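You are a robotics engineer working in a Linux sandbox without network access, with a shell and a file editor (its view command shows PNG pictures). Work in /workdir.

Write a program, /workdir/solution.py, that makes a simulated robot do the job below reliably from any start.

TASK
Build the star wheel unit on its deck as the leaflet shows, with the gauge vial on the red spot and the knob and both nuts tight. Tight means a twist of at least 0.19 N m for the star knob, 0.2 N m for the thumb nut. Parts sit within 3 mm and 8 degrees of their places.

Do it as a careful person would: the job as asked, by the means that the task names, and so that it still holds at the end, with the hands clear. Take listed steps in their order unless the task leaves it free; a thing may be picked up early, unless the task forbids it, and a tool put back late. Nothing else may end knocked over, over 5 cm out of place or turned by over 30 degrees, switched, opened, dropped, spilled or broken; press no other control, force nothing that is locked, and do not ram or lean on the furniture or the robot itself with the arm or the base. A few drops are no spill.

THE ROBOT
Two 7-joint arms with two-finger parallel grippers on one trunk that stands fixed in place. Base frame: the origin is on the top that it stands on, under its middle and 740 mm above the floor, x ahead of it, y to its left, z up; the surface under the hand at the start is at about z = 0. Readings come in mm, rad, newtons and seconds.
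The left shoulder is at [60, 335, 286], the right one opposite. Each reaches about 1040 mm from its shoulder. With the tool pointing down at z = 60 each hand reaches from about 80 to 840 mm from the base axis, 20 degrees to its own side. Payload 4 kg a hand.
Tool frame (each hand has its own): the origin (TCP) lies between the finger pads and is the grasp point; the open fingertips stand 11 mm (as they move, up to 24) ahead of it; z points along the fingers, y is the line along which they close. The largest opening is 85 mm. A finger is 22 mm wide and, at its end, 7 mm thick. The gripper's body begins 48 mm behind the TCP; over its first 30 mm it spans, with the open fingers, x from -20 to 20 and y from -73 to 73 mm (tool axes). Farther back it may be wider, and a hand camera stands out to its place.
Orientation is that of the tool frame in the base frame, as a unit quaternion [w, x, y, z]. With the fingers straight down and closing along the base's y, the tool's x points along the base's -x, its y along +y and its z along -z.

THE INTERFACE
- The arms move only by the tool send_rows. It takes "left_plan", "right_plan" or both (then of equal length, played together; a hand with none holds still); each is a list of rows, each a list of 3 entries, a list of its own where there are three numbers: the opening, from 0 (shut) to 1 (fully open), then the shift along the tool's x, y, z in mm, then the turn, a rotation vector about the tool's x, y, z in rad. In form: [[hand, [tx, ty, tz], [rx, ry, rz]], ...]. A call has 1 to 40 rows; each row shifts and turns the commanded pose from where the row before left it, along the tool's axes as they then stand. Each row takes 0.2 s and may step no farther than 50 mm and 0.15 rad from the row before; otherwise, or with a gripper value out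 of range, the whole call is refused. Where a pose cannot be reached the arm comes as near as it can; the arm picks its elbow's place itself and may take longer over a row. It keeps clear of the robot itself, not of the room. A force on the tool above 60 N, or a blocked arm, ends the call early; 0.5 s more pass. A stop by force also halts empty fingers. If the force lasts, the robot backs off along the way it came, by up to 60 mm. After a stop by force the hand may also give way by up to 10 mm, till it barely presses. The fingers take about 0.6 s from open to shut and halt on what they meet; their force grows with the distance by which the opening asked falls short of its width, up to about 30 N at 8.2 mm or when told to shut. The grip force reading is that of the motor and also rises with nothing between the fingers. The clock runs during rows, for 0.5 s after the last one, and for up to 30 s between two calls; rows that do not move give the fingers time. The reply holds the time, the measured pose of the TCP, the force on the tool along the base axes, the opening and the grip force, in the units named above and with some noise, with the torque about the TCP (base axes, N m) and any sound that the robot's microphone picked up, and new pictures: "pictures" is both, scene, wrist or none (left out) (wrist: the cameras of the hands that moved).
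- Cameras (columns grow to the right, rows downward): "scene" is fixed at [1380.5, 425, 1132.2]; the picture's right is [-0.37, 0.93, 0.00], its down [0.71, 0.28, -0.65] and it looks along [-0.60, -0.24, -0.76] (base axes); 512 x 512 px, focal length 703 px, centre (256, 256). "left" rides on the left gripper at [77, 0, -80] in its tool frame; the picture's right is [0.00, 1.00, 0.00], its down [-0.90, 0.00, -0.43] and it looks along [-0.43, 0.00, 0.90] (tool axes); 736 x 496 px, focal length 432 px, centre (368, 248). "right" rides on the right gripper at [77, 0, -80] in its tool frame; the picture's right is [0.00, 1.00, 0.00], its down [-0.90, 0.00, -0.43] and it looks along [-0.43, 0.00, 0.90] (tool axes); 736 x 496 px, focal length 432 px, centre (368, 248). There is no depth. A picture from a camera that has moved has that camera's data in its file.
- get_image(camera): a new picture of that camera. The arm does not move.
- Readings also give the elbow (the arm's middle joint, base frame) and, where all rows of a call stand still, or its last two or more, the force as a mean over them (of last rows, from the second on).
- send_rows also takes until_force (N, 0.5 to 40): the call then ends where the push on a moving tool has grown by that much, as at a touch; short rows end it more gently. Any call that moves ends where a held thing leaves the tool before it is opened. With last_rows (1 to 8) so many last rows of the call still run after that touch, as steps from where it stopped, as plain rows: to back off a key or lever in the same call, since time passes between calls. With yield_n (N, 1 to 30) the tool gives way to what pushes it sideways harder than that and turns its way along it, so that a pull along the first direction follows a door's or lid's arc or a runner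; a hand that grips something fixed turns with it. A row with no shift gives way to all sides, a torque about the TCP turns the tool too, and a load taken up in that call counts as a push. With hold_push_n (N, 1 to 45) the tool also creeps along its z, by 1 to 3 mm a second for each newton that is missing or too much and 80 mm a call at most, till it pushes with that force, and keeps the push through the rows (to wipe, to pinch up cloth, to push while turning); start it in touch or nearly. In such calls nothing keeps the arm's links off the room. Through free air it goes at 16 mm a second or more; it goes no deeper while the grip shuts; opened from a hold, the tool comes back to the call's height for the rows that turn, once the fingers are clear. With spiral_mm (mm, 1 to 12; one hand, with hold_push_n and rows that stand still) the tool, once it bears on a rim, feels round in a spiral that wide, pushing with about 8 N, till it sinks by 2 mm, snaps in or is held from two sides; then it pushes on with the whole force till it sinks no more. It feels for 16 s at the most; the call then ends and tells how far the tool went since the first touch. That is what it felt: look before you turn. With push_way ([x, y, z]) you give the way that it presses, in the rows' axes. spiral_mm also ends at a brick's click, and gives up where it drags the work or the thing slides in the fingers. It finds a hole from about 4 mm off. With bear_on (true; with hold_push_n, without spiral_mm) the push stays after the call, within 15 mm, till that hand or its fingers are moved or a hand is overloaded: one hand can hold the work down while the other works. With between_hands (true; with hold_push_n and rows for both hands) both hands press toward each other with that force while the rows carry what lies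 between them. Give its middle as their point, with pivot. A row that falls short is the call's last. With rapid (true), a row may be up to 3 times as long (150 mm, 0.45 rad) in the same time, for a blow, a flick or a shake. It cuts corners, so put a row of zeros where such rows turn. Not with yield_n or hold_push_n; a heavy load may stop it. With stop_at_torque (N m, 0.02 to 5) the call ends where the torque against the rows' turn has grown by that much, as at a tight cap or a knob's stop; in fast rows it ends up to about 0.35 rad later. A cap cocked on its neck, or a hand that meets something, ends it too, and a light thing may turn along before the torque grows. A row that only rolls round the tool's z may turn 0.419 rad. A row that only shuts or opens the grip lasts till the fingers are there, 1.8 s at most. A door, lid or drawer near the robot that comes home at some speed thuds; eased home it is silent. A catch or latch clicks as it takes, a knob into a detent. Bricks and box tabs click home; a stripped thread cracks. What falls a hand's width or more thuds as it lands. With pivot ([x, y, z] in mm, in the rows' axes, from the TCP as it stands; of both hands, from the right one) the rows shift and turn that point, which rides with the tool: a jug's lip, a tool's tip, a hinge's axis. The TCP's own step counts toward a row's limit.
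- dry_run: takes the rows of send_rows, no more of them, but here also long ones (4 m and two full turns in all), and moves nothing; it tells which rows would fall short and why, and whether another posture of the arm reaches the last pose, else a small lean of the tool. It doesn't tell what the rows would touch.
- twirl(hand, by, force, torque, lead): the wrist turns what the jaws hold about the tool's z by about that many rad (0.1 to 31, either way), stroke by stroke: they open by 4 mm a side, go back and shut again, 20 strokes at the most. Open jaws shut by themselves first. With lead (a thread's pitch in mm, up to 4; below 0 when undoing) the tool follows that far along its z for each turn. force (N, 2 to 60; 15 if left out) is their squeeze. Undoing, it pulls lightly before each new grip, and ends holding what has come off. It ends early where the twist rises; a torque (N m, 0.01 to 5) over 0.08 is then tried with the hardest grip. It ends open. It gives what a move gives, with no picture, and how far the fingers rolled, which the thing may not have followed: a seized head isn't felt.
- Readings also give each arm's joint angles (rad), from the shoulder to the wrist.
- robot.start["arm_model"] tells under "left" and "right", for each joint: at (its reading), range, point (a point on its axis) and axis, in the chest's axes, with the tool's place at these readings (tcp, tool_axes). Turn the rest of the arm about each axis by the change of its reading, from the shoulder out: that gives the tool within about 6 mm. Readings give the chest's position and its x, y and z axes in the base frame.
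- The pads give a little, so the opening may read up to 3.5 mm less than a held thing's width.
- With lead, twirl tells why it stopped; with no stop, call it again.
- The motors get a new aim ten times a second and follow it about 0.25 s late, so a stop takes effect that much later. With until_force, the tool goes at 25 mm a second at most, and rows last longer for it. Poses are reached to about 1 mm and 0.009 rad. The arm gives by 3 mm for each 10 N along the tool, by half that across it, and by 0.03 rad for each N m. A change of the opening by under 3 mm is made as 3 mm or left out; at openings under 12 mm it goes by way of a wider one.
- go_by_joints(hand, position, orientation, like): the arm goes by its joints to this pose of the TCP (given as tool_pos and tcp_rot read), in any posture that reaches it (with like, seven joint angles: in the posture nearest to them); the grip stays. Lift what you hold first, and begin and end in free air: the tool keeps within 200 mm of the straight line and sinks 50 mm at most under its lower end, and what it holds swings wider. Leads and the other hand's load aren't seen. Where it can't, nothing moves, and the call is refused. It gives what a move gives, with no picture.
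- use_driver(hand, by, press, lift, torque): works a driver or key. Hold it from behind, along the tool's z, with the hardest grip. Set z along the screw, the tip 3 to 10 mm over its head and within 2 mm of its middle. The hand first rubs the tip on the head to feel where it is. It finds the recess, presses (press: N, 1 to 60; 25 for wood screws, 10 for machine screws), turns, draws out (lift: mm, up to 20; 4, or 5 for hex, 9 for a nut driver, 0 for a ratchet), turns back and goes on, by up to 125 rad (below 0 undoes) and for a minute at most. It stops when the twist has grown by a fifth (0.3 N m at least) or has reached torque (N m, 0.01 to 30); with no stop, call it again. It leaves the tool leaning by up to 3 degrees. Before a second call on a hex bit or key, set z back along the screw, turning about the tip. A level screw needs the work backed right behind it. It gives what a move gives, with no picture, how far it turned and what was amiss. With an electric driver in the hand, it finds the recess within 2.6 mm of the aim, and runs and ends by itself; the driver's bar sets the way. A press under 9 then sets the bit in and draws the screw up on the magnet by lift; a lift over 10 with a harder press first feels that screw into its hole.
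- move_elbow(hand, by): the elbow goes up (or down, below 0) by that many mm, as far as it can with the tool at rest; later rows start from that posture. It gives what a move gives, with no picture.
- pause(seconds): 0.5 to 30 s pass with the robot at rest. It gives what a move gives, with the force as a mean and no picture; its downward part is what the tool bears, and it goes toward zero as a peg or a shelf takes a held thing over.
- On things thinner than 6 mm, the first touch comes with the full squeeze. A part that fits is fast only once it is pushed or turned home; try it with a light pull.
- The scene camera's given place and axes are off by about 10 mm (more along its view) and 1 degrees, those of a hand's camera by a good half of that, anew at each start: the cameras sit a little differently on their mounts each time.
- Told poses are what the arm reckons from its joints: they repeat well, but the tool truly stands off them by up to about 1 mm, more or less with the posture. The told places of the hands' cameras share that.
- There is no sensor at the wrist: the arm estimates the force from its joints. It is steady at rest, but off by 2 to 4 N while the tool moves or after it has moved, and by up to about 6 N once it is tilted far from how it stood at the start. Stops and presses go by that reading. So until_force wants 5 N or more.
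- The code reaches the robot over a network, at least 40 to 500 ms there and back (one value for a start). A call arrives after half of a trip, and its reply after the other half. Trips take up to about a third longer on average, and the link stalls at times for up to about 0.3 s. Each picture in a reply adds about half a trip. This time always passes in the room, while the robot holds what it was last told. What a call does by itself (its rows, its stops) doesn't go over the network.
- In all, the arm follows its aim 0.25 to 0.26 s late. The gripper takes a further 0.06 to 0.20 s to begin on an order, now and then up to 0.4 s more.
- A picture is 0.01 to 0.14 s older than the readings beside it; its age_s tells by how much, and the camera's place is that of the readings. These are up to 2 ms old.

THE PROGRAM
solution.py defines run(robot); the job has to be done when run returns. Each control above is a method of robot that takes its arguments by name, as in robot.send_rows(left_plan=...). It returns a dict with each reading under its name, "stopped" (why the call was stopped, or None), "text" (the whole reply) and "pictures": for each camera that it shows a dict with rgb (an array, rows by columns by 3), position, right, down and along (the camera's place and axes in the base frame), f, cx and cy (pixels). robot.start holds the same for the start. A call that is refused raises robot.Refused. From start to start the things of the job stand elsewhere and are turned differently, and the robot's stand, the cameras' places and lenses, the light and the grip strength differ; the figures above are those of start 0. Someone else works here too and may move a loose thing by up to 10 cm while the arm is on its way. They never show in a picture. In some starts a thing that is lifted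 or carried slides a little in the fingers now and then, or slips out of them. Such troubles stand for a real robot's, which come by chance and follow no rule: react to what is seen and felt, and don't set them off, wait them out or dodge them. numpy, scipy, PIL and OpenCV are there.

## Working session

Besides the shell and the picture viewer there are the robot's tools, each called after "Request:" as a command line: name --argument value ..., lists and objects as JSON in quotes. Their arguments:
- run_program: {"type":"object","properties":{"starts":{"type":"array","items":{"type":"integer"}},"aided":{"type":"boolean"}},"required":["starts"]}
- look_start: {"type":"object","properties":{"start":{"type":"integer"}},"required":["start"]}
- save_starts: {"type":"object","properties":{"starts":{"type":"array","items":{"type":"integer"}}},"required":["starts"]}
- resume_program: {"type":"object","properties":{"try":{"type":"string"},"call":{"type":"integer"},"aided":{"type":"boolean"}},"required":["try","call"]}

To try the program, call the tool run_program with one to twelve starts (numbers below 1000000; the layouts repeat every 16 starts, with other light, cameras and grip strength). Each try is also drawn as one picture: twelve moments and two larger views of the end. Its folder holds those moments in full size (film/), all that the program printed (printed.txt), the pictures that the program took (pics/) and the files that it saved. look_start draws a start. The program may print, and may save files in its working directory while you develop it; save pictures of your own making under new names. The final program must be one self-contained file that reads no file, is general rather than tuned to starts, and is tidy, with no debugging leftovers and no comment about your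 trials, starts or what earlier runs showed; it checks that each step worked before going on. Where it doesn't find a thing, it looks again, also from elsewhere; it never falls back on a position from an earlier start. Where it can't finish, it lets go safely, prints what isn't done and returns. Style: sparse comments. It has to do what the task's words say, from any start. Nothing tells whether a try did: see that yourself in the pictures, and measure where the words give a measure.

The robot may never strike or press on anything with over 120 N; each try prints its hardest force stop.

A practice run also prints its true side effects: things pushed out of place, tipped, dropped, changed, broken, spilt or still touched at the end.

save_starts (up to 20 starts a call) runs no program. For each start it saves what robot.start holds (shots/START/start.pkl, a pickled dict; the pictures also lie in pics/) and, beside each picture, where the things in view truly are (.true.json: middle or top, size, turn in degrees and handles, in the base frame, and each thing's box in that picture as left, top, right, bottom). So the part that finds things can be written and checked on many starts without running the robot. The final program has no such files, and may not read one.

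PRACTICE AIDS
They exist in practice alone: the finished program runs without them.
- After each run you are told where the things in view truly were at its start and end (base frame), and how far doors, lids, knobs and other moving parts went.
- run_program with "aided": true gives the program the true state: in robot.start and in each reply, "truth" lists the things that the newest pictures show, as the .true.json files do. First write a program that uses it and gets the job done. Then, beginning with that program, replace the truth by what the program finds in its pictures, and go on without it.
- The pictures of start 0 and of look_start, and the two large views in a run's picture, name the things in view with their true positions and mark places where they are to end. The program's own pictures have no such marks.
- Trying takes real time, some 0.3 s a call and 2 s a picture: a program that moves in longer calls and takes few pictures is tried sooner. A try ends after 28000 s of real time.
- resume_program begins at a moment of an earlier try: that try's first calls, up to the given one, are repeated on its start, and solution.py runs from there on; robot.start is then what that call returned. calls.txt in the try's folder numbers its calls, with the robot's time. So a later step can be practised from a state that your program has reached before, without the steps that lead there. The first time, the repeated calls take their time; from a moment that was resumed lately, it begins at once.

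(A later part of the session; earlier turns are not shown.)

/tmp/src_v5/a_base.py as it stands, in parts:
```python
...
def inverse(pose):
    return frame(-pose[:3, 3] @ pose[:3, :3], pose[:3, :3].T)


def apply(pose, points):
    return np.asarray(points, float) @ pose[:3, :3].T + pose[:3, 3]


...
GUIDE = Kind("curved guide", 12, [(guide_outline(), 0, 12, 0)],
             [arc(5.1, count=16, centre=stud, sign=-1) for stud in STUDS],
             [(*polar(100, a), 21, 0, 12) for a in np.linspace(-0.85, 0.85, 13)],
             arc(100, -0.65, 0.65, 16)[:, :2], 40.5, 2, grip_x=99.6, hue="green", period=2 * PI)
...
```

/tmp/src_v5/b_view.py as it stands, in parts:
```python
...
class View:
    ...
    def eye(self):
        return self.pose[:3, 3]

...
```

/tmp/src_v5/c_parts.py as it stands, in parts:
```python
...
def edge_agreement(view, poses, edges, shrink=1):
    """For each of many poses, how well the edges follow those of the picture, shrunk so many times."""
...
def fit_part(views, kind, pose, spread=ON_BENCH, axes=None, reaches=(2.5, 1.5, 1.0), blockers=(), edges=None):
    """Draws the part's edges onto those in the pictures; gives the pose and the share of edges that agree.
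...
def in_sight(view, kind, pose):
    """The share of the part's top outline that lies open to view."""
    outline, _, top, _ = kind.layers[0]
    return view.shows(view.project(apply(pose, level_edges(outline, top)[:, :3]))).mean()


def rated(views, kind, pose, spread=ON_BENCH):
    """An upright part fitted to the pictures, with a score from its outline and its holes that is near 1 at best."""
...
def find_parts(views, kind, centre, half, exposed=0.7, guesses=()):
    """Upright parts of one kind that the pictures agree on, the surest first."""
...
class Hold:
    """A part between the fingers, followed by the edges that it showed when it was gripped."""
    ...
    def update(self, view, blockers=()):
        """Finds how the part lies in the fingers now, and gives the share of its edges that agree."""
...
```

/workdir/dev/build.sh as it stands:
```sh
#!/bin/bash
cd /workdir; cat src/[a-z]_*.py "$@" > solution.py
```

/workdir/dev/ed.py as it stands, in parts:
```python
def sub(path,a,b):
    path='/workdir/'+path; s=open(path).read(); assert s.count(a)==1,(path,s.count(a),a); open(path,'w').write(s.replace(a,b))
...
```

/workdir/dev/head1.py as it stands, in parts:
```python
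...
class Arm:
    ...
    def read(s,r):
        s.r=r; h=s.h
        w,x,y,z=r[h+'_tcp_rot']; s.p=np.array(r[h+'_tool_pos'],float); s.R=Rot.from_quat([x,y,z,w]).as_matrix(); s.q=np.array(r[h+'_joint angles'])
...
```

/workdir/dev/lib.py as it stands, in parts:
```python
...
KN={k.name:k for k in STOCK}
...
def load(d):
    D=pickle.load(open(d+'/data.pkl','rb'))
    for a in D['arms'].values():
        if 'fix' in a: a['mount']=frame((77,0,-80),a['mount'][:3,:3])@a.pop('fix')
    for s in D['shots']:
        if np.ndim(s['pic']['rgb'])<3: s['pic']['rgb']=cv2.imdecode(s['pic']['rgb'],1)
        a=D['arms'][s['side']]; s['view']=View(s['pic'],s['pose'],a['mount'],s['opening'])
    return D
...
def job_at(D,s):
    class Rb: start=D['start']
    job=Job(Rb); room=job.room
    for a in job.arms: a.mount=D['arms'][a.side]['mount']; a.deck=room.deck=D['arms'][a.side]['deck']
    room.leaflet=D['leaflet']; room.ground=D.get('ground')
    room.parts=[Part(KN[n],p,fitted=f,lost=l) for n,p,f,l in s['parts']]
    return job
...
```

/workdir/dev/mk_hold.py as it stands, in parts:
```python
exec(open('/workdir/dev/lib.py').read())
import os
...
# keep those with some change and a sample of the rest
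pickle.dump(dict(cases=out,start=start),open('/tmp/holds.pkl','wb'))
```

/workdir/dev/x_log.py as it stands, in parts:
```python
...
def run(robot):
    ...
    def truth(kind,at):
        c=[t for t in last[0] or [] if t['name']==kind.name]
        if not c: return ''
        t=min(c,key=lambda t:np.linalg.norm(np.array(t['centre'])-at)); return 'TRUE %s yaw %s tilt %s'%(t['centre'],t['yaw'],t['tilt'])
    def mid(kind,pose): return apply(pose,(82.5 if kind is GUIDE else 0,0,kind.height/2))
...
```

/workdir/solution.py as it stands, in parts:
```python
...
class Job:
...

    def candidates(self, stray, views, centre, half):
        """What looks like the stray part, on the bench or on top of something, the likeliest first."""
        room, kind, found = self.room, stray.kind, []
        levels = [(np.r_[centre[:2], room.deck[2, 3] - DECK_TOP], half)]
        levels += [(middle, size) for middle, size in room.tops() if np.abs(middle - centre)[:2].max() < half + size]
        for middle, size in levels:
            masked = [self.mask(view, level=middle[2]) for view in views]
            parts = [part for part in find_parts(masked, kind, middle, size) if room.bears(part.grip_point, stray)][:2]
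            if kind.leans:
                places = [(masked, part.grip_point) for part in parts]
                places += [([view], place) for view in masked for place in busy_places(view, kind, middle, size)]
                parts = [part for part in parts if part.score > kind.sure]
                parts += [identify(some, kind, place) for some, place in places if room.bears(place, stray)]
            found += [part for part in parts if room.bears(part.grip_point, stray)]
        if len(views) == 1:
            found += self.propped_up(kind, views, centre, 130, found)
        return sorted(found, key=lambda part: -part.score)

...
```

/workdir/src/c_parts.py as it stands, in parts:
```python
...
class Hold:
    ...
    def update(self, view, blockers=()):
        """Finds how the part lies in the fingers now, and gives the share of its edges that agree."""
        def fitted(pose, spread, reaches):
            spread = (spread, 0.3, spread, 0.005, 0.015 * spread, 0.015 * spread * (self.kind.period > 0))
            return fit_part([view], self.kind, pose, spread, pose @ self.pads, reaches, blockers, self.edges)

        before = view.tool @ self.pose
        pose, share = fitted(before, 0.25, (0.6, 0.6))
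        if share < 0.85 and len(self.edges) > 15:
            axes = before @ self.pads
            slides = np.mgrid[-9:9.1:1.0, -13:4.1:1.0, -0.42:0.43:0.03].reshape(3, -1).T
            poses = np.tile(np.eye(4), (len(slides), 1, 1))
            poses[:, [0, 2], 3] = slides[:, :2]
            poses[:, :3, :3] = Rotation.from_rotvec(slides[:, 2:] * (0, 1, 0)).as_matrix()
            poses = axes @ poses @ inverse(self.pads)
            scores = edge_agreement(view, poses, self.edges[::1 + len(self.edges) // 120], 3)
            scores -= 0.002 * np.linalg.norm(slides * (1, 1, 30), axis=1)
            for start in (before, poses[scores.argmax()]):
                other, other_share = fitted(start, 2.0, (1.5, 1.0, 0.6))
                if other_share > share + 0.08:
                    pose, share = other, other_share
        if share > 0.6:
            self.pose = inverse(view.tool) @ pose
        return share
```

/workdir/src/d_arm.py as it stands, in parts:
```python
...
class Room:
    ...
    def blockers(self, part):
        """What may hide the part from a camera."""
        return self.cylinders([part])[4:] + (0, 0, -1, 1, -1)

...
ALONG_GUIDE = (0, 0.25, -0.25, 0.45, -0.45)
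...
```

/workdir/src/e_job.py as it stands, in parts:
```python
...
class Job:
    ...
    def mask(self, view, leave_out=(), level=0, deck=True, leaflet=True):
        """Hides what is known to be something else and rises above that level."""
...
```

```bash
cd /workdir && cp -r src /tmp/src_v6 && cat > dev/t_hold3.py <<'EOF'
exec(open('/workdir/dev/lib.py').read())
import copy
H=pickle.load(open('/tmp/holds.pkl','rb'))
def view(c,s):
    pic=dict(s['pic'])
    if np.ndim(pic['rgb'])<3: pic['rgb']=cv2.imdecode(pic['rgb'],1)
    return View(pic,s['pose'],c['arms'][s['side']]['mount'],s['opening'])
def update2(self, view, blockers=()):
    def fitted(pose, spread, reaches):
        spread = (spread, 0.3, spread, 0.005, 0.015 * spread, 0.015 * spread * (self.kind.period > 0))
        return fit_part([view], self.kind, pose, spread, pose @ self.pads, reaches, blockers, self.edges)
    before = view.tool @ self.pose
    pose, share = fitted(before, 0.25, (0.6, 0.6))
    if share < 0.85 and len(self.edges) > 15:
        axes = before @ self.pads
        slides = np.mgrid[-9:9.1:1.0, -13:4.1:1.0, -0.42:0.43:0.03].reshape(3, -1).T
        poses = np.tile(np.eye(4), (len(slides), 1, 1))
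        poses[:, [0, 2], 3] = slides[:, :2]
        poses[:, :3, :3] = Rotation.from_rotvec(slides[:, 2:] * (0, 1, 0)).as_matrix()
        poses = axes @ poses @ inverse(self.pads)
        scores = edge_agreement(view, poses, self.edges[::1 + len(self.edges) // 120], 3)
        scores -= 0.002 * np.linalg.norm(slides * (1, 1, 30), axis=1)
        bests = [np.where(slides[:, 1] // 3 == depth, scores, -1).argmax() for depth in range(-4, 1)]
        for start in (before, *poses[sorted(bests, key=lambda i: -scores[i])]):
            other, other_share = fitted(start, 2.0, (1.5, 1.0, 0.6))
            if other_share > share + 0.08:
                pose, share = other, other_share
    if share > 0.6:
        self.pose = inverse(view.tool) @ pose
    return share
lastg=None
for c in H['cases']:
    g,s=c['g'],c['s']
    D=dict(start=H['start'],arms=c['arms'],leaflet=c['leaflet'],ground=c['ground'])
    kind=KN[s['held'][0]]
    if g is not lastg:
        job=job_at(D,g)
        part=min([p for p in job.room.parts if p.kind is kind],key=lambda p:np.linalg.norm(p.middle-g['pose'][:3,3]))
        along=0
        if kind is GUIDE:
            q=apply(inverse(part.pose),g['pose'][:3,3]); along=min(ALONG_GUIDE,key=lambda a:abs(a-np.arctan2(q[1],q[0])))
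        h0=Hold(view(c,g),part,along); lastg=g; h1=copy.copy(h0); h2=copy.copy(h0)
        bl=job.room.blockers(part)
    v=view(c,s)
    a=h1.update(v,bl); b=update2(h2,v,bl)
    def ch(h): d=inverse(h0.pose)@h.pose; return np.r_[d[:3,3],np.degrees(Rotation.from_matrix(d[:3,:3]).as_rotvec())]
    def err(h):
        m=apply(v.tool@h.pose,(82.5 if kind is GUIDE else 0,0,kind.height/2))
        t=[t for t in s['truth'] or [] if t['name']==kind.name]
        if not t: return ''
        t=min(t,key=lambda t:np.linalg.norm(np.array(t['centre'])-m)); return '%s tilt %s'%(m-t['centre'],t['tilt'])
    if abs(a-b)>.001 or np.abs(ch(h1)[:3]).max()>2 or a<.6:
        print(c['run'][5:],s['call'],kind.name,len(h0.edges),'old %.2f'%a,ch(h1),err(h1),('\n      new %.2f'%b,ch(h2),err(h2)) if abs(a-b)>.001 else '')
EOF
time python3 dev/t_hold3.py
```

```text
023_start48 120 bronze collar 10 old 0.00 [0. 0. 0. 0. 0. 0.] [-0.28  0.3   3.1 ] tilt 2 
023_start48 153 white star wheel 43 old 0.59 [0. 0. 0. 0. 0. 0.] [-3.   -0.89 -0.91] tilt 0 
023_start48 204 blue star wheel 40 old 0.50 [0. 0. 0. 0. 0. 0.] [-0.36 -0.73  0.02] tilt 0 
023_start49 105 bronze collar 10 old 0.00 [0. 0. 0. 0. 0. 0.] [ 1.09 -0.95  0.18] tilt 0 
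023_start49 288 curved guide 13 old 0.00 [0. 0. 0. 0. 0. 0.] [-1.14 -1.59 -0.44] tilt 0 
023_start51 231 steel sleeve 14 old 0.00 [0. 0. 0. 0. 0. 0.] [ 1.   0.1 -1.3] tilt 0 
023_start51 239 steel sleeve 14 old 0.00 [0. 0. 0. 0. 0. 0.] [ 0.91  0.58 -1.9 ] tilt 0 
023_start51 305 curved guide 18 old 0.76 [ 0.11  4.11 -0.37 -1.27  0.07 -1.7 ] [-5.84  0.46  1.3 ] tilt 1 ('\n      new 0.85', array([-0.42, -8.97, -5.07, -0.53,  0.08, -0.99]), '[ 6.3   0.29 -3.45] tilt 1')
023_start57 265 steel sleeve 13 old 0.00 [0. 0. 0. 0. 0. 0.] [ 1.31 -0.39  0.05] tilt 1 
023_start62 154 black spacer 21 old 0.51 [0. 0. 0. 0. 0. 0.] [ 2.85 -0.33  0.03] tilt 0 
023_start62 216 steel sleeve 11 old 0.00 [0. 0. 0. 0. 0. 0.] [-0.71  1.12 -3.64] tilt 1 
023_start62 224 steel sleeve 11 old 0.00 [0. 0. 0. 0. 0. 0.] [-0.47  0.81 -3.64] tilt 1 
023_start62 232 steel sleeve 11 old 0.00 [0. 0. 0. 0. 0. 0.] [-0.65  0.73 -4.04] tilt 1 
023_start62 240 steel sleeve 11 old 0.00 [0. 0. 0. 0. 0. 0.] [-0.67  0.27 -3.52] tilt 0 
023_start62 248 steel sleeve 11 old 0.00 [0. 0. 0. 0. 0. 0.] [-0.68  0.86 -3.61] tilt 1 
023_start62 256 steel sleeve 11 old 0.00 [0. 0. 0. 0. 0. 0.] [-0.3   0.72 -3.51] tilt 0 
023_start62 264 steel sleeve 11 old 0.00 [0. 0. 0. 0. 0. 0.] [-0.87  0.93 -3.91] tilt 1 
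023_start62 272 steel sleeve 11 old 0.00 [0. 0. 0. 0. 0. 0.] [-0.5   0.97 -4.  ] tilt 2 
023_start62 280 steel sleeve 11 old 0.00 [0. 0. 0. 0. 0. 0.] [-0.26  0.69 -3.46] tilt 1 
023_start62 286 steel sleeve 11 old 0.00 [0. 0. 0. 0. 0. 0.] [-0.68  1.22 -3.76] tilt 0 
023_start62 294 steel sleeve 11 old 0.00 [0. 0. 0. 0. 0. 0.] [-0.34  0.19 -3.98] tilt 1 
023_start62 302 steel sleeve 11 old 0.00 [0. 0. 0. 0. 0. 0.] [ 0.2   0.17 -3.78] tilt 1 
023_start62 310 steel sleeve 11 old 0.00 [0. 0. 0. 0. 0. 0.] [ 4.42 -1.64 -3.86] tilt 1 
023_start62 318 steel sleeve 11 old 0.00 [0. 0. 0. 0. 0. 0.] [ 4.05 -2.32 -4.6 ] tilt 2 
023_start62 321 steel sleeve 11 old 0.00 [0. 0. 0. 0. 0. 0.] [ 3.93 -0.1  -4.38] tilt 1 
023_start62 342 steel sleeve 12 old 0.00 [0. 0. 0. 0. 0. 0.] [-0.25  0.01 -0.53] tilt 1 
023_start62 350 steel sleeve 12 old 0.00 [0. 0. 0. 0. 0. 0.] [ 0.71 -0.48 -0.94] tilt 1 
023_start62 358 steel sleeve 12 old 0.00 [0. 0. 0. 0. 0. 0.] [ 0.53 -0.67 -1.25] tilt 3 
023_start62 383 steel sleeve 10 old 0.00 [0. 0. 0. 0. 0. 0.] [ 1.8 -0.1 -0.3] tilt 0 
023_start62 391 steel sleeve 10 old 0.00 [0. 0. 0. 0. 0. 0.] [ 1.35  0.39 -0.5 ] tilt 1 
023_start62 399 steel sleeve 10 old 0.00 [0. 0. 0. 0. 0. 0.] [ 1.43 -0.16 -0.5 ] tilt 2 
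023_start62 407 steel sleeve 10 old 0.00 [0. 0. 0. 0. 0. 0.] [ 1.49  0.05 -0.19] tilt 1 
023_start62 436 curved guide 14 old 0.00 [0. 0. 0. 0. 0. 0.] [ 0.73  0.99 -0.69] tilt 0 
023_start62 444 curved guide 14 old 0.00 [0. 0. 0. 0. 0. 0.] [ 0.08  1.43 -0.47] tilt 0 
023_start62 452 curved guide 14 old 0.00 [0. 0. 0. 0. 0. 0.] [-0.03  0.57 -0.22] tilt 0 
023_start62 460 curved guide 14 old 0.00 [0. 0. 0. 0. 0. 0.] [-0.15  1.5  -1.17] tilt 1 
023_start62 467 curved guide 14 old 0.00 [0. 0. 0. 0. 0. 0.] [-0.22  0.23 -0.77] tilt 0 
023_start62 475 curved guide 14 old 0.00 [0. 0. 0. 0. 0. 0.] [ 0.04  1.49 -0.64] tilt 1 
023_start62 496 thumb nut 8 old 0.00 [0. 0. 0. 0. 0. 0.] [ 2.67 -1.42  2.27] tilt 0 
023_start62 498 thumb nut 8 old 0.00 [0. 0. 0. 0. 0. 0.] [ 3.27 -0.24  2.07] tilt 0 
023_start62 552 thumb nut 11 old 0.00 [0. 0. 0. 0. 0. 0.] [ 0.71 -1.86 -0.92] tilt 0 
023_start62 554 thumb nut 11 old 0.00 [0. 0. 0. 0. 0. 0.] [ 2.23 -1.33 -0.63] tilt 0 
023_start62 613 thumb nut 11 old 0.00 [0. 0. 0. 0. 0. 0.] [ 0.72 -1.81 -0.62] tilt 0 
023_start62 615 thumb nut 11 old 0.00 [0. 0. 0. 0. 0. 0.] [ 1.38 -1.45 -0.32] tilt 0 
023_start62 698 thumb nut 14 old 0.00 [0. 0. 0. 0. 0. 0.] [ 1.18 -1.17 -0.9 ] tilt 0 
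023_start63 228 steel sleeve 10 old 0.00 [0. 0. 0. 0. 0. 0.] [-0.44 -0.84 -0.13] tilt 0 
023_start63 293 curved guide 6 old 0.00 [0. 0. 0. 0. 0. 0.] [1.95 3.29 1.69] tilt 1 
023_start63 427 thumb nut 10 old 0.00 [0. 0. 0. 0. 0. 0.] [-0.55 -1.98 -0.57] tilt 0 
025_start63 173 star knob 60 old 0.34 [0. 0. 0. 0. 0. 0.] [-0.16  0.42 -1.34] tilt 2 
025_start63 386 bronze collar 70 old 0.98 [-0.13 -0.08 -3.36  0.19 -0.37  0.  ] [-0.84  0.44 -0.46] tilt 1 
027_start73 609 star knob 42 old 0.89 [-0.85 -0.46 -3.57 -0.26  0.4   1.75] [ 0.24  0.27 -0.41] tilt 0 
029_start68 182 star knob 8 old 0.00 [0. 0. 0. 0. 0. 0.] [-0.9   0.49 -2.05] tilt 90 
030_start68 206 star knob 11 old 0.00 [0. 0. 0. 0. 0. 0.] [-3.79 -4.41  0.05] tilt 90 
030_start77 170 red gauge vial 39 old 0.73 [-9.94  0.03 -3.75  0.    4.63  0.1 ] [-29.68 -24.36 -11.61] tilt 59 ('\n      new 0.71', array([-6.36,  0.15, -5.51,  0.  ,  3.  ,  0.07]), '[-27.56 -23.03 -13.28] tilt 59')
032_start102 368 curved guide 49 old 1.00 [-0.02  0.07 -5.24  0.35 -0.04 -0.06] [-0.13  0.23 -0.62] tilt 0 
033_start105 597 red gauge vial 61 old 0.67 [ 0.5   0.04 -0.05  0.   -0.16 -0.  ] [-0.83  1.52 -0.15] tilt 5 ('\n      new 0.77', array([ 1.28,  0.03, -0.09,  0.  ,  0.27, -0.01]), '[ 0.2   1.23 -0.19] tilt 5')
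033_start106 388 curved guide 57 old 0.95 [-0.16 -0.   -4.91  0.36  0.04  0.11] [-0.26  0.2  -0.22] tilt 0 
033_start108 489 steel sleeve 13 old 0.00 [0. 0. 0. 0. 0. 0.] [-1.4  -1.26  0.9 ] tilt 90 
036_start127 323 steel sleeve 7 old 0.00 [0. 0. 0. 0. 0. 0.] [-0.68  3.23  0.63] tilt 90 
036_start130 211 blue star wheel 117 old 0.83 [-0.1   0.12 -5.78  0.43  0.42 -1.97] [-0.72  0.4   0.27] tilt 1 
036_start130 475 steel sleeve 7 old 0.00 [0. 0. 0. 0. 0. 0.] [-0.73 -2.97 -0.48] tilt 90 
036_start131 984 star knob 54 old 0.40 [0. 0. 0. 0. 0. 0.] [-0.69  0.04 -0.65] tilt 0 
037_start126 325 steel sleeve 47 old 0.66 [ 1.85 -2.55 -0.21  1.86  1.5   0.  ] [ 2.27 -0.9   3.92] tilt 1 ('\n      new 0.96', array([ 0.18, -0.06, -6.08, -0.07,  0.06,  0.  ]), '[-0.03  1.67 -1.95] tilt 1')
037_start127 108 red gauge vial 12 old 0.00 [0. 0. 0. 0. 0. 0.] [-10.63  30.14  -0.16] tilt 90 
037_start127 242 steel sleeve 41 old 0.58 [0. 0. 0. 0. 0. 0.] [ 0.98 -0.27  8.44] tilt 2 ('\n      new 0.90', array([-0.43,  0.89, -8.6 ,  1.79,  0.95,  0.  ]), '[ 0.71  0.27 -0.17] tilt 2')
037_start127 250 steel sleeve 41 old 0.86 [ 0.06 -0.02 -7.79  1.05  0.63  0.  ] [ 1.41 -0.87  1.05] tilt 2 ('\n      new 0.84', array([-0.41,  0.85, -8.63,  1.72,  0.93,  0.  ]), '[ 0.8  -0.28  0.2 ] tilt 2')
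037_start131 420 thumb nut 16 old 0.30 [0. 0. 0. 0. 0. 0.] [ 6.14 -0.78 -1.52] tilt 89 
real	0m44.613s
user	0m41.146s
sys	0m2.639s
```

```bash
cd /workdir && cat dev/ed.py && python3 - <<'EOF'
exec(open('/workdir/dev/ed.py').read())
sub(C,'''            for start in (before, poses[scores.argmax()]):
''','''            bests = [np.where(slides[:, 1] // 3 == depth, scores, -1).argmax() for depth in range(-4, 1)]
            for start in (before, *poses[sorted(bests, key=lambda i: -scores[i])]):
''')
EOF
cat > dev/t_refresh.py <<'EOF'
exec(open('/workdir/dev/lib.py').read())
import os
def refresh(self, views):
    out=[]
    for part in self.room.parts:
        if part.upright and not (part.fitted or part.lost):
            kind = part.kind
            seen = [view for view in views if in_sight(self.mask(view, [part]), kind, part.pose) > 0.7]
            if seen:
                old=rated(seen, kind, part.pose)
                found=[]
                if old.score < kind.sure - 0.1:
                    found = find_parts(seen, kind, part.grip_point, 70)
                out.append((part,old,found))
    return out
n=0
for d in sys.argv[1:]:
    if not os.path.exists(d+'/data.pkl'): continue
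    D=load(d)
    for s in D['shots']:
        if s['tag'].endswith('seek/travel') or 'seek' not in s['tag'] or 'inspect' in s['tag']: continue
        job=job_at(D,s)
        for part,old,found in refresh(job,[s['view']]):
            n+=1
            def err(p):
                m=apply(p.pose,(82.5 if p.kind is GUIDE else 0,0,p.kind.height/2))
                t=[t for t in s['truth'] or [] if t['name']==p.kind.name]
                return min([np.linalg.norm(np.array(t['centre'])-m) for t in t],default=-1)
            if old.score<part.kind.sure-.1 or err(part)>4:
                print(d[5:],s['call'],part.kind.name,'err %.1f'%err(part),'old %.2f (err %.1f)'%(old.score,err(old)),['%.2f err %.1f d %.0f'%(f.score,err(f),np.linalg.norm(f.middle-part.middle)) for f in found[:2]],flush=True)
print(n)
EOF
time python3 dev/t_refresh.py runs/03[2-7]* runs/02[5-9]* runs/030*
```

```text
def sub(path,a,b):
    path='/workdir/'+path; s=open(path).read(); assert s.count(a)==1,(path,s.count(a),a); open(path,'w').write(s.replace(a,b))
def between(path,a,b,new):
    path='/workdir/'+path; s=open(path).read(); assert s.count(a)==1,(path,s.count(a),a); i=s.index(a); j=s.index(b,i) if b else len(s); open(path,'w').write(s[:i]+new+s[j:])
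A,B,C,D,J='src/a_base.py','src/b_view.py','src/c_parts.py','src/d_arm.py','src/e_job.py'
033_start108 279 star knob err 8.2 old 0.11 (err 7.4) ['0.81 err 1.7 d 10']
033_start108 285 star knob err 8.2 old 0.14 (err 8.1) ['0.74 err 0.9 d 9']
033_start108 290 star knob err 8.2 old 0.10 (err 7.2) ['0.64 err 1.2 d 9']
033_start108 330 star knob err 8.2 old 0.24 (err 6.4) ['0.73 err 1.3 d 9']
033_start108 393 star knob err 8.2 old 0.08 (err 6.2) ['0.71 err 1.8 d 10']
033_start108 401 star knob err 8.2 old 0.13 (err 7.3) ['0.76 err 1.5 d 9']
033_start108 408 star knob err 8.2 old 0.14 (err 7.1) ['0.82 err 1.8 d 10']
033_start108 427 star knob err 8.2 old 0.15 (err 5.2) ['0.71 err 0.9 d 9']
033_start108 437 star knob err 8.2 old 0.30 (err 7.0) ['0.72 err 0.9 d 9']
033_start108 439 star knob err 8.2 old 0.12 (err 7.6) ['0.76 err 1.0 d 9']
033_start108 466 star knob err 8.2 old 0.20 (err 5.1) ['0.72 err 0.6 d 9']
033_start108 551 star knob err 8.2 old 0.20 (err 7.4) ['0.72 err 1.0 d 8']
033_start108 574 star knob err 8.2 old 0.11 (err 8.1) ['0.63 err 1.3 d 9']
033_start108 603 star knob err 8.2 old 0.17 (err 8.0) ['0.74 err 1.5 d 9']
036_start129 526 star knob err 4.0 old 0.77 (err 1.6) []
036_start131 257 red gauge vial err 55.3 old 0.12 (err 54.4) ['0.23 err 46.6 d 24']
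036_start131 278 red gauge vial err 55.8 old 0.07 (err 56.9) ['0.38 err 23.8 d 56']
036_start131 301 red gauge vial err 63.9 old 0.02 (err 63.8) ['0.31 err 28.5 d 45']
037_start126 165 steel sleeve err 23.5 old -0.22 (err 23.0) ['0.92 err 1.8 d 25']
037_start126 167 steel sleeve err 23.5 old -0.22 (err 23.3) ['0.91 err 1.8 d 24']
037_start126 190 steel sleeve err 25.9 old 0.01 (err 23.7) ['0.94 err 2.1 d 27']
037_start126 192 steel sleeve err 25.9 old -0.20 (err 26.2) ['0.96 err 1.9 d 27']
037_start126 216 steel sleeve err 24.6 old 0.06 (err 25.4) ['0.95 err 1.6 d 24']
037_start126 248 steel sleeve err 24.6 old 0.02 (err 24.5) ['0.94 err 1.5 d 25']
037_start126 291 steel sleeve err 24.6 old 0.02 (err 23.9) ['0.93 err 1.4 d 25']
037_start131 305 red gauge vial err 46.9 old 0.29 (err 46.8) ['0.30 err 23.0 d 36']
037_start131 316 red gauge vial err 46.9 old 0.13 (err 49.8) ['0.36 err 32.6 d 44']
037_start131 325 red gauge vial err 46.9 old -0.03 (err 46.5) ['0.36 err 36.5 d 23']
037_start131 364 red gauge vial err 46.9 old -0.01 (err 47.7) ['0.33 err 29.5 d 30']
037_start131 431 red gauge vial err 46.9 old -0.04 (err 45.3) ['0.37 err 25.6 d 40']
037_start131 464 red gauge vial err 46.9 old -0.11 (err 46.9) ['0.34 err 25.8 d 41']
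028_start68 450 steel sleeve err 33.2 old -0.02 (err 30.6) ['0.95 err 0.5 d 33']
028_start68 469 steel sleeve err 33.2 old 0.01 (err 33.2) ['0.95 err 0.7 d 33']
028_start68 487 steel sleeve err 33.2 old -0.02 (err 33.7) ['0.96 err 0.3 d 33']
028_start68 506 steel sleeve err 33.2 old 0.01 (err 34.0) ['0.94 err 0.9 d 33']
028_start68 520 steel sleeve err 33.2 old -0.02 (err 33.7) ['0.95 err 0.7 d 33']
028_start68 529 steel sleeve err 33.2 old 0.04 (err 31.3) ['0.90 err 0.5 d 33']
028_start68 559 steel sleeve err 33.2 old -0.01 (err 32.4) ['0.93 err 0.8 d 33']
028_start68 572 steel sleeve err 33.2 old -0.01 (err 32.0) ['0.95 err 0.2 d 33']
028_start72 160 red gauge vial err 0.6 old 0.43 (err 0.6) ['0.64 err 4.3 d 5']
029_start66 141 star knob err 4.4 old 0.45 (err 5.1) ['0.54 err 6.0 d 4']
029_start66 211 star knob err 4.4 old 0.41 (err 4.7) ['0.53 err 6.2 d 4']
029_start68 299 star knob err 10.0 old 0.22 (err 10.4) ['0.48 err 17.0 d 11']
855
real	1m21.103s
user	1m12.824s
sys	0m2.497s
```

```bash
cd /workdir && python3 - <<'EOF'
exec(open('/workdir/dev/ed.py').read())
sub(J,'''    def candidates(self, stray, views, centre, half):
        """What looks like the stray part, on the bench or on top of something, the likeliest first."""
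        room, kind, found = self.room, stray.kind, []
''','''    def follow_nudged(self, views):
        """Takes note of loose parts that the pictures show beside their places, as when a falling one hit them."""
        for part in self.room.parts:
            if part.upright and not (part.fitted or part.lost):
                seen = [view for view in views if in_sight(self.mask(view, [part]), part.kind, part.pose) > 0.7]
                if seen and rated(seen, part.kind, part.pose).score < 0.4:
                    found = find_parts(seen, part.kind, part.grip_point, 70)
                    if found and found[0].score > part.kind.sure:
                        part.pose = found[0].pose

    def candidates(self, stray, views, centre, half):
        """What looks like the stray part, on the bench or on top of something, the likeliest first."""
        self.follow_nudged(views)
        room, kind, found = self.room, stray.kind, []
''')
EOF
cat > dev/t_refresh2.py <<'EOF'
exec(open('/workdir/dev/lib.py').read())
D=load('runs/037_start126')
for s in D['shots']:
    if 'seek' not in s['tag'] or s['call']>200: continue
    job=job_at(D,s); b=[p.middle for p in job.room.parts]; t=time.time()
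    job.follow_nudged([s['view']])
    print(s['call'],s['tag'],'%.2f'%(time.time()-t),[(p.kind.name,p.middle-m) for p,m in zip(job.room.parts,b) if np.abs(p.middle-m).max()>0])
EOF
python3 dev/t_refresh2.py; dev/build.sh; awk 'length>120' solution.py; python3 -m pyflakes solution.py 2>&1 | head; wc -l solution.py; tail -15 solution.py
```

```text
165 seek 0.15 [('steel sleeve', array([-18.9 ,  15.64,  -0.01]))]
167 seek 0.13 [('steel sleeve', array([-18.88,  15.36,  -0.  ]))]
170 seek/inspect 0.09 [('steel sleeve', array([-18.92,  15.56,  -0.02]))]
173 seek/inspect 0.09 [('steel sleeve', array([-18.68,  15.27,  -0.01]))]
190 seek 0.16 [('steel sleeve', array([-20.36,  17.26,  -0.  ]))]
192 seek 0.14 [('steel sleeve', array([-21.22,  16.81,  -0.  ]))]
194 seek/inspect 0.09 [('steel sleeve', array([-19.97,  16.89,  -0.01]))]
196 seek/inspect 0.09 [('steel sleeve', array([-20.72,  17.  ,  -0.  ]))]
python3.13: No module named pyflakes
1988 solution.py
            arm.move(shifted(arm.goal, UP * LIFT), 10, until_force=12)
            self.park(arm)


def run(robot):
    job = Job(robot)
    try:
        job.build()
    except (Trouble, robot.Refused) as trouble:
        print("Stopped:", trouble)
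        with suppress(Trouble, robot.Refused):
            job.let_go()
    left = [("tightening the " if job.room.part_on(seat) else "fitting the ") + seat.kind.name
            for seats in seats_in_order() for seat in seats if not job.room.done(seat)]
    print("Not done: " + ", ".join(left) if left else "The star wheel unit is built.")
```

Request:
run_program --starts '[132,133,134,135,136,137]'

```text
start 132: the program ran to its end; ended at 1617 s after 592 calls; force stops 0; side effects: none; picture: runs/038_start132/film.png
truly, at the start (base frame, mm): bronze collar middle [381.0, 201.0, 5.0], turned -42.0 degrees; white star wheel middle [620.0, 291.0, 11.0], turned 88.0 degrees; black spacer middle [409.0, -122.0, 7.0], turned -19.0 degrees; blue star wheel middle [792.0, 6.0, 11.0], turned 148.0 degrees; curved guide middle [158.0, -111.0, 6.0], turned 64.0 degrees; red gauge vial middle [884.0, -138.0, 39.0], turned -5.0 degrees; clamp disc middle [488.0, 185.0, 5.0], turned -140.0 degrees; steel sleeve middle [274.0, -11.0, 11.0], turned -98.0 degrees; steel sleeve middle [406.0, -52.0, 11.0], turned 167.0 degrees; star knob middle [334.0, -38.0, 14.0], turned -135.0 degrees; thumb nut middle [318.0, 120.0, 13.0], turned 75.0 degrees; thumb nut middle [220.0, 86.0, 13.0], turned 100.0 degrees; leaflet middle [550.0, -288.0, 133.0], turned -180.0 degrees
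truly, at the end (base frame, mm): white star wheel middle [550.0, 0.0, 33.0], turned 90.0 degrees; blue star wheel middle [550.0, 0.0, 69.0], turned 90.0 degrees; curved guide middle [550.0, 82.0, 40.0], turned 180.0 degrees; red gauge vial middle [550.0, 65.0, 51.0], turned 86.0 degrees; clamp disc middle [550.0, 0.0, 85.0], turned -152.0 degrees; star knob middle [550.0, 0.0, 105.0], turned -116.0 degrees; thumb nut middle [622.0, 75.0, 59.0], turned 62.0 degrees; thumb nut middle [478.0, 75.0, 59.0], turned 103.0 degrees; leaflet middle [550.0, -288.0, 133.0], turned -180.0 degrees
Trying again: the white star wheel is not where it was
The star wheel unit is built.

start 133: the program ran to its end; ended at 1539 s after 589 calls; force stops 0; side effects: none; picture: runs/038_start133/film.png
truly, at the start (base frame, mm): bronze collar middle [543.0, 192.0, 5.0], turned -91.0 degrees; white star wheel middle [759.0, 212.0, 11.0], turned 101.0 degrees; black spacer middle [361.0, 77.0, 7.0], turned 37.0 degrees; blue star wheel middle [847.0, -35.0, 11.0], turned 42.0 degrees; curved guide middle [294.0, -131.0, 6.0], turned 164.0 degrees; red gauge vial middle [880.0, 223.0, 39.0], turned -100.0 degrees; clamp disc middle [372.0, -330.0, 5.0], turned -20.0 degrees; steel sleeve middle [304.0, 51.0, 11.0], turned 163.0 degrees; steel sleeve middle [309.0, 223.0, 11.0], turned -15.0 degrees; star knob middle [463.0, 244.0, 14.0], turned -96.0 degrees; thumb nut middle [428.0, 64.0, 13.0], turned -9.0 degrees; thumb nut middle [168.0, -35.0, 13.0], turned -110.0 degrees; leaflet middle [684.0, -243.0, 133.0], turned -179.0 degrees
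truly, at the end (base frame, mm): white star wheel middle [600.0, 0.0, 33.0], turned 90.0 degrees; blue star wheel middle [600.0, 0.0, 69.0], turned 0.0 degrees; curved guide middle [600.0, 82.0, 40.0], turned 180.0 degrees; red gauge vial middle [599.0, 63.0, 51.0], turned -78.0 degrees; clamp disc middle [600.0, 0.0, 85.0], turned 11.0 degrees; steel sleeve middle [672.0, 75.0, 23.0], turned -134.0 degrees; star knob middle [600.0, 0.0, 105.0], turned -117.0 degrees; thumb nut middle [672.0, 75.0, 59.0], turned -38.0 degrees; thumb nut middle [528.0, 75.0, 59.0], turned -92.0 degrees; leaflet middle [684.0, -243.0, 133.0], turned -179.0 degrees
The star wheel unit is built.

start 134: the program ran to its end; ended at 1701 s after 641 calls; force stops 0; side effects: none; picture: runs/038_start134/film.png
truly, at the start (base frame, mm): bronze collar middle [558.0, 293.0, 5.0], turned 82.0 degrees; white star wheel middle [802.0, 176.0, 11.0], turned 2.0 degrees; black spacer middle [408.0, -71.0, 7.0], turned -7.0 degrees; blue star wheel middle [825.0, -87.0, 11.0], turned 153.0 degrees; curved guide middle [259.0, -142.0, 6.0], turned 119.0 degrees; red gauge vial middle [973.0, -215.0, 39.0], turned -5.0 degrees; clamp disc middle [401.0, 49.0, 5.0], turned -88.0 degrees; steel sleeve middle [258.0, 123.0, 11.0], turned 152.0 degrees; steel sleeve middle [303.0, 62.0, 11.0], turned 136.0 degrees; star knob middle [419.0, 206.0, 14.0], turned 16.0 degrees; thumb nut middle [474.0, -168.0, 13.0], turned 75.0 degrees; leaflet middle [678.0, -313.0, 133.0], turned -180.0 degrees
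truly, at the end (base frame, mm): white star wheel middle [600.0, 0.0, 33.0], turned -1.0 degrees; blue star wheel middle [600.0, 0.0, 69.0], turned 179.0 degrees; curved guide middle [600.0, 82.0, 40.0], turned 180.0 degrees; red gauge vial middle [600.0, 64.0, 51.0], turned -42.0 degrees; clamp disc middle [599.0, 0.0, 85.0], turned -79.0 degrees; star knob middle [600.0, 0.0, 105.0], turned 11.0 degrees; thumb nut middle [672.0, 75.0, 59.0], turned 71.0 degrees; thumb nut middle [528.0, 75.0, 59.0], turned 139.0 degrees; leaflet middle [678.0, -313.0, 133.0], turned -180.0 degrees
Trying again: the steel sleeve is not where it was
The star wheel unit is built.

start 135: the program ran to its end; ended at 1948 s after 826 calls; force stops 0; side effects: none; picture: runs/038_start135/film.png
truly, at the start (base frame, mm): bronze collar middle [572.0, 184.0, 5.0], turned 92.0 degrees; white star wheel middle [827.0, 128.0, 11.0], turned 9.0 degrees; black spacer middle [408.0, 27.0, 7.0], turned -74.0 degrees; blue star wheel middle [916.0, -49.0, 11.0], turned -179.0 degrees; curved guide middle [298.0, -135.0, 6.0], turned 168.0 degrees; red gauge vial middle [762.0, -126.0, 39.0], turned -113.0 degrees; clamp disc middle [608.0, -143.0, 5.0], turned 78.0 degrees; steel sleeve middle [660.0, 172.0, 11.0], turned 162.0 degrees; steel sleeve middle [275.0, 7.0, 11.0], turned 35.0 degrees; star knob middle [208.0, 43.0, 14.0], turned -58.0 degrees; thumb nut middle [347.0, -17.0, 13.0], turned -74.0 degrees; thumb nut middle [455.0, 196.0, 13.0], turned 103.0 degrees; leaflet middle [651.0, -298.0, 133.0], turned 179.0 degrees
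truly, at the end (base frame, mm): white star wheel middle [600.0, 0.0, 33.0], turned 0.0 degrees; blue star wheel middle [600.0, 0.0, 69.0], turned -91.0 degrees; curved guide middle [600.0, 82.0, 40.0], turned 180.0 degrees; red gauge vial middle [601.0, 63.0, 51.0], turned -156.0 degrees; clamp disc middle [600.0, 0.0, 85.0], turned 88.0 degrees; star knob middle [600.0, 0.0, 105.0], turned -15.0 degrees; thumb nut middle [528.0, 75.0, 59.0], turned -83.0 degrees; thumb nut middle [672.0, 75.0, 59.0], turned 62.0 degrees; leaflet middle [651.0, -298.0, 133.0], turned 179.0 degrees
Trying again: the black spacer slipped out of the fingers
Trying again: the steel sleeve slipped out of the fingers
Trying again: the curved guide slipped out of the fingers
Trying again: the curved guide slipped out of the fingers
Trying again: the star knob is off the wrist's axis
The star wheel unit is built.

start 136: the program ran to its end; ended at 1733 s after 679 calls; force stops 0; side effects: none; picture: runs/038_start136/film.png
truly, at the start (base frame, mm): bronze collar middle [489.0, -21.0, 5.0], turned 163.0 degrees; white star wheel middle [215.0, 317.0, 11.0], turned 121.0 degrees; black spacer middle [370.0, -334.0, 7.0], turned -146.0 degrees; blue star wheel middle [412.0, 277.0, 11.0], turned 93.0 degrees; curved guide middle [236.0, -259.0, 6.0], turned 88.0 degrees; red gauge vial middle [404.0, 466.0, 39.0], turned 75.0 degrees; clamp disc middle [446.0, -138.0, 5.0], turned 4.0 degrees; steel sleeve middle [224.0, -120.0, 11.0], turned -179.0 degrees; steel sleeve middle [307.0, -139.0, 11.0], turned 16.0 degrees; star knob middle [450.0, -270.0, 14.0], turned -117.0 degrees; thumb nut middle [366.0, -188.0, 13.0], turned 116.0 degrees; thumb nut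 middle [572.0, -282.0, 13.0], turned -104.0 degrees; leaflet middle [639.0, 50.0, 133.0], turned -90.0 degrees
truly, at the end (base frame, mm): white star wheel middle [350.0, 50.0, 33.0], turned 0.0 degrees; blue star wheel middle [350.0, 50.0, 69.0], turned 90.0 degrees; curved guide middle [268.0, 50.0, 40.0], turned -90.0 degrees; red gauge vial middle [285.0, 49.0, 51.0], turned 9.0 degrees; clamp disc middle [351.0, 50.0, 85.0], turned 9.0 degrees; steel sleeve middle [275.0, -23.0, 23.0], turned 176.0 degrees; steel sleeve middle [275.0, 122.0, 23.0], turned 37.0 degrees; star knob middle [350.0, 50.0, 105.0], turned -53.0 degrees; thumb nut middle [275.0, -22.0, 59.0], turned 86.0 degrees; thumb nut middle [275.0, 122.0, 59.0], turned -72.0 degrees
Trying again: the blue star wheel is not where it was
Trying again: the blue star wheel slipped out of the fingers
Trying again: the blue star wheel slipped out of the fingers
Trying again: the steel sleeve slipped out of the fingers
The star wheel unit is built.

start 137: the program ran to its end; ended at 1682 s after 677 calls; force stops 0; side effects: none; picture: runs/038_start137/film.png
truly, at the start (base frame, mm): bronze collar middle [274.0, 125.0, 5.0], turned 132.0 degrees; white star wheel middle [706.0, 248.0, 11.0], turned -76.0 degrees; black spacer middle [373.0, 68.0, 7.0], turned -178.0 degrees; blue star wheel middle [842.0, -11.0, 11.0], turned 159.0 degrees; curved guide middle [311.0, -121.0, 6.0], turned 168.0 degrees; red gauge vial middle [979.0, -28.0, 39.0], turned -107.0 degrees; clamp disc middle [358.0, -19.0, 5.0], turned -109.0 degrees; steel sleeve middle [599.0, 216.0, 11.0], turned 12.0 degrees; steel sleeve middle [416.0, 16.0, 11.0], turned 131.0 degrees; star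 knob middle [268.0, 221.0, 14.0], turned 71.0 degrees; thumb nut middle [276.0, -218.0, 13.0], turned -157.0 degrees; thumb nut middle [522.0, -137.0, 13.0], turned -180.0 degrees; leaflet middle [621.0, -295.0, 133.0], turned -180.0 degrees
truly, at the end (base frame, mm): white star wheel middle [600.0, 0.0, 33.0], turned -89.0 degrees; blue star wheel middle [600.0, 0.0, 69.0], turned 91.0 degrees; curved guide middle [600.0, 82.0, 40.0], turned 180.0 degrees; red gauge vial middle [600.0, 64.0, 51.0], turned -25.0 degrees; clamp disc middle [600.0, 0.0, 85.0], turned -89.0 degrees; steel sleeve middle [528.0, 74.0, 23.0], turned -24.0 degrees; star knob middle [600.0, 0.0, 105.0], turned 45.0 degrees; thumb nut middle [528.0, 75.0, 59.0], turned -148.0 degrees; thumb nut middle [672.0, 75.0, 59.0], turned 168.0 degrees; leaflet middle [621.0, -295.0, 133.0], turned -180.0 degrees
Trying again: the steel sleeve slipped out of the fingers
Trying again: the steel sleeve slipped out of the fingers
Trying again: the steel sleeve is not where it was
The star wheel unit is built.
```

View /workdir/runs/038_start135/film.png

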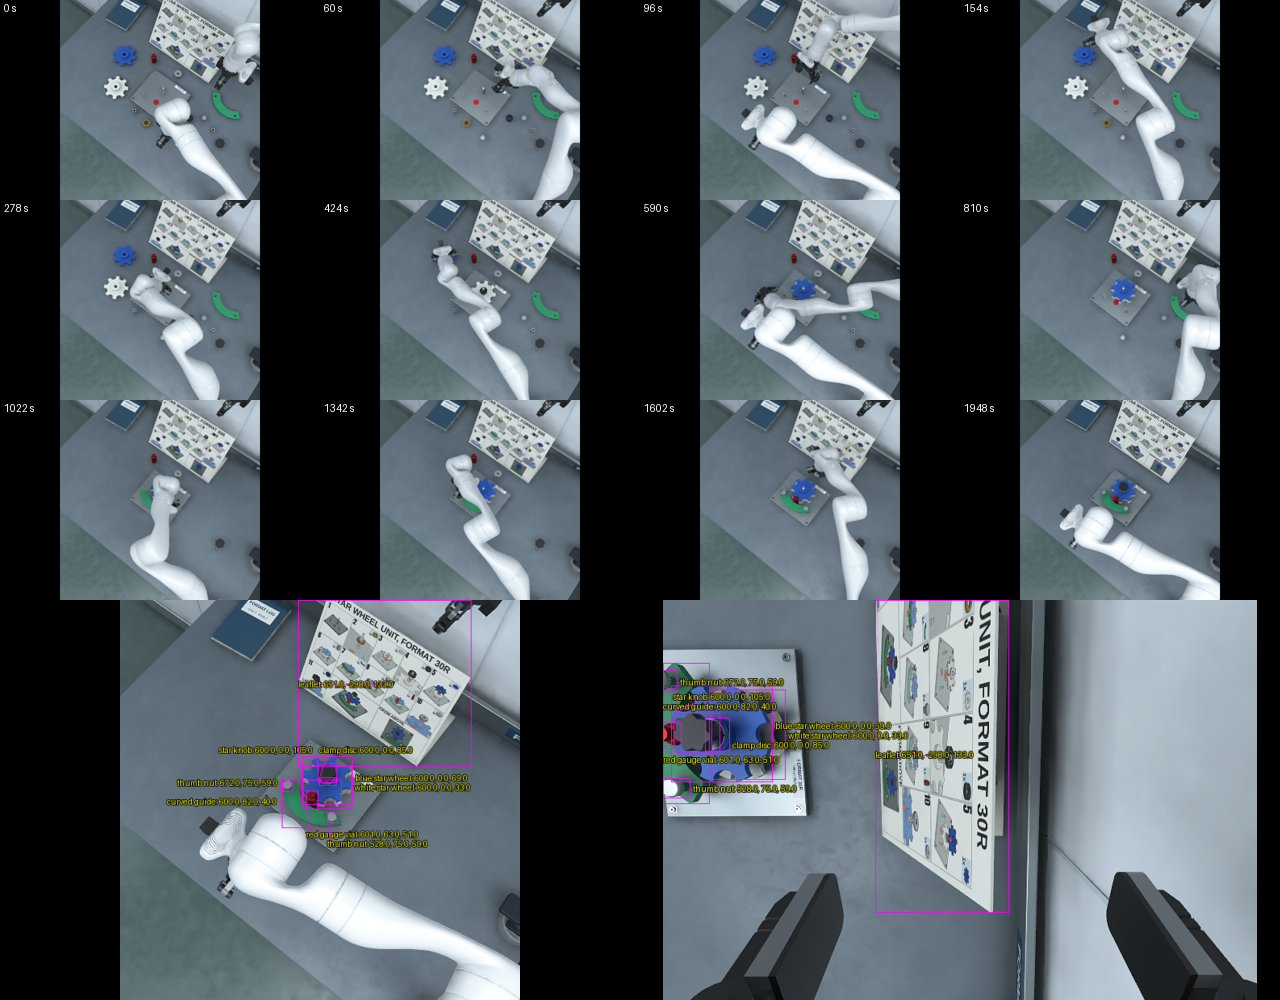

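View /workdir/runs/038_start136/film.png

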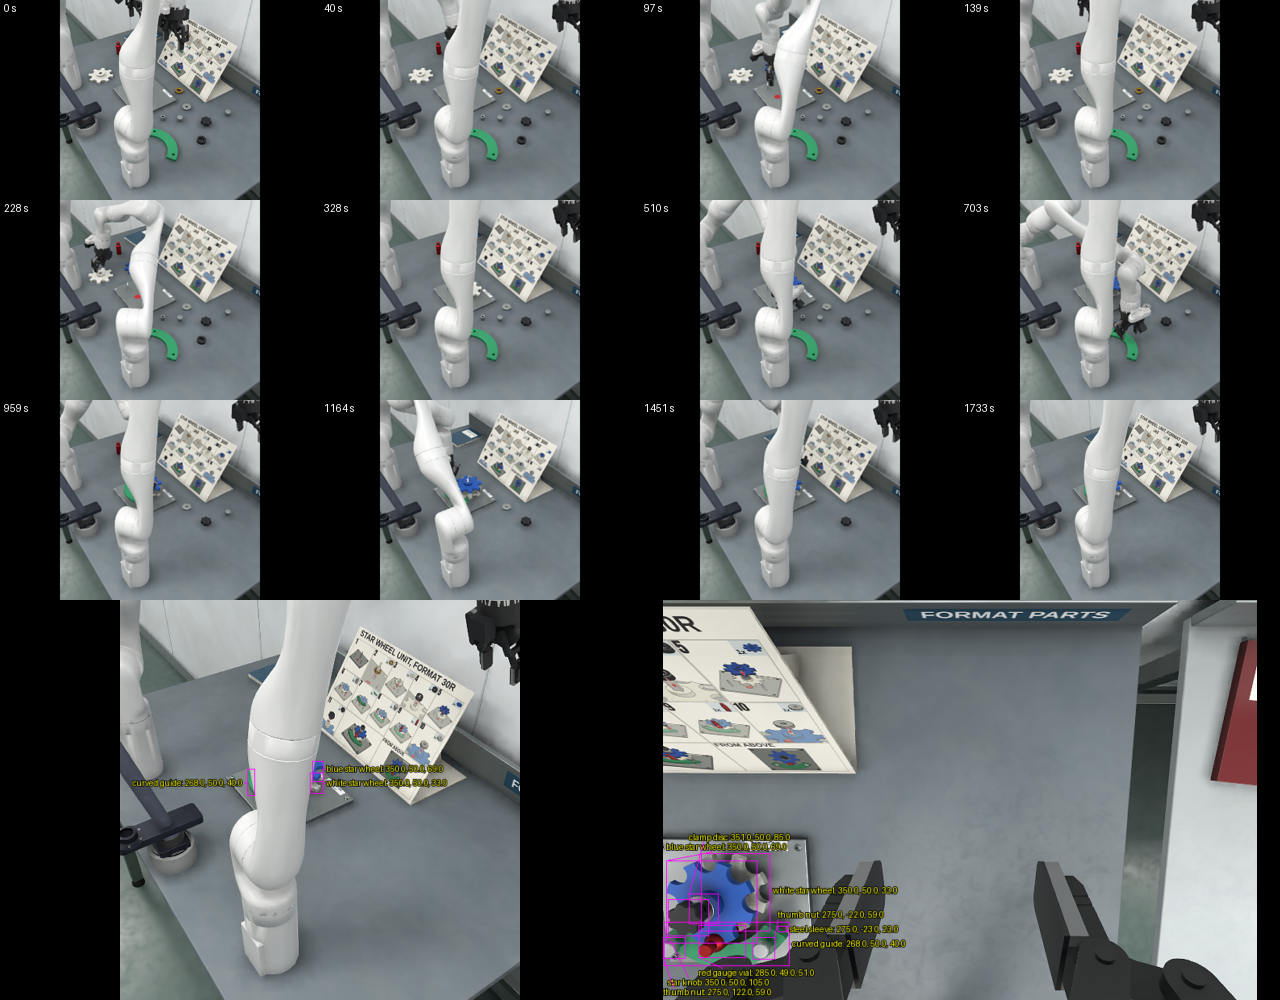

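```bash
cd /workdir && cp solution.py /tmp/solution_v7.py && ls runs/038_start135 runs/038_start135/film && tail -30 runs/038_start135/calls.txt && cat runs/038_start135/printed.txt
```

```text
runs/038_start135:
calls.txt
film
film.png
pics
printed.txt
solution.py

runs/038_start135/film:
00_0s.png
01_60s.png
02_96s.png
03_154s.png
04_278s.png
05_424s.png
06_590s.png
07_810s.png
08_1022s.png
09_1342s.png
10_1602s.png
11_1948s.png
797 1818.5 s twirl
798 1819.6 s send_rows
799 1822.7 s send_rows
800 1823.5 s send_rows
801 1824.5 s send_rows
802 1825.3 s send_rows
803 1826.2 s send_rows
804 1827.0 s send_rows
805 1899.5 s twirl
806 1900.6 s send_rows
807 1902.3 s send_rows
808 1903.1 s send_rows
809 1904.1 s send_rows
810 1917.3 s twirl
811 1918.3 s send_rows
812 1919.2 s send_rows
813 1920.0 s send_rows
814 1921.0 s send_rows
815 1932.8 s twirl
816 1933.9 s send_rows
817 1934.7 s send_rows
818 1935.6 s send_rows
819 1936.5 s send_rows
820 1937.4 s send_rows
821 1938.2 s send_rows
822 1939.7 s send_rows
823 1941.9 s move_elbow
824 1942.9 s move_elbow
825 1943.8 s move_elbow
826 1948.3 s send_rows
Trying again: the black spacer slipped out of the fingers
Trying again: the steel sleeve slipped out of the fingers
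Trying again: the curved guide slipped out of the fingers
Trying again: the curved guide slipped out of the fingers
Trying again: the star knob is off the wrist's axis
The star wheel unit is built.
```

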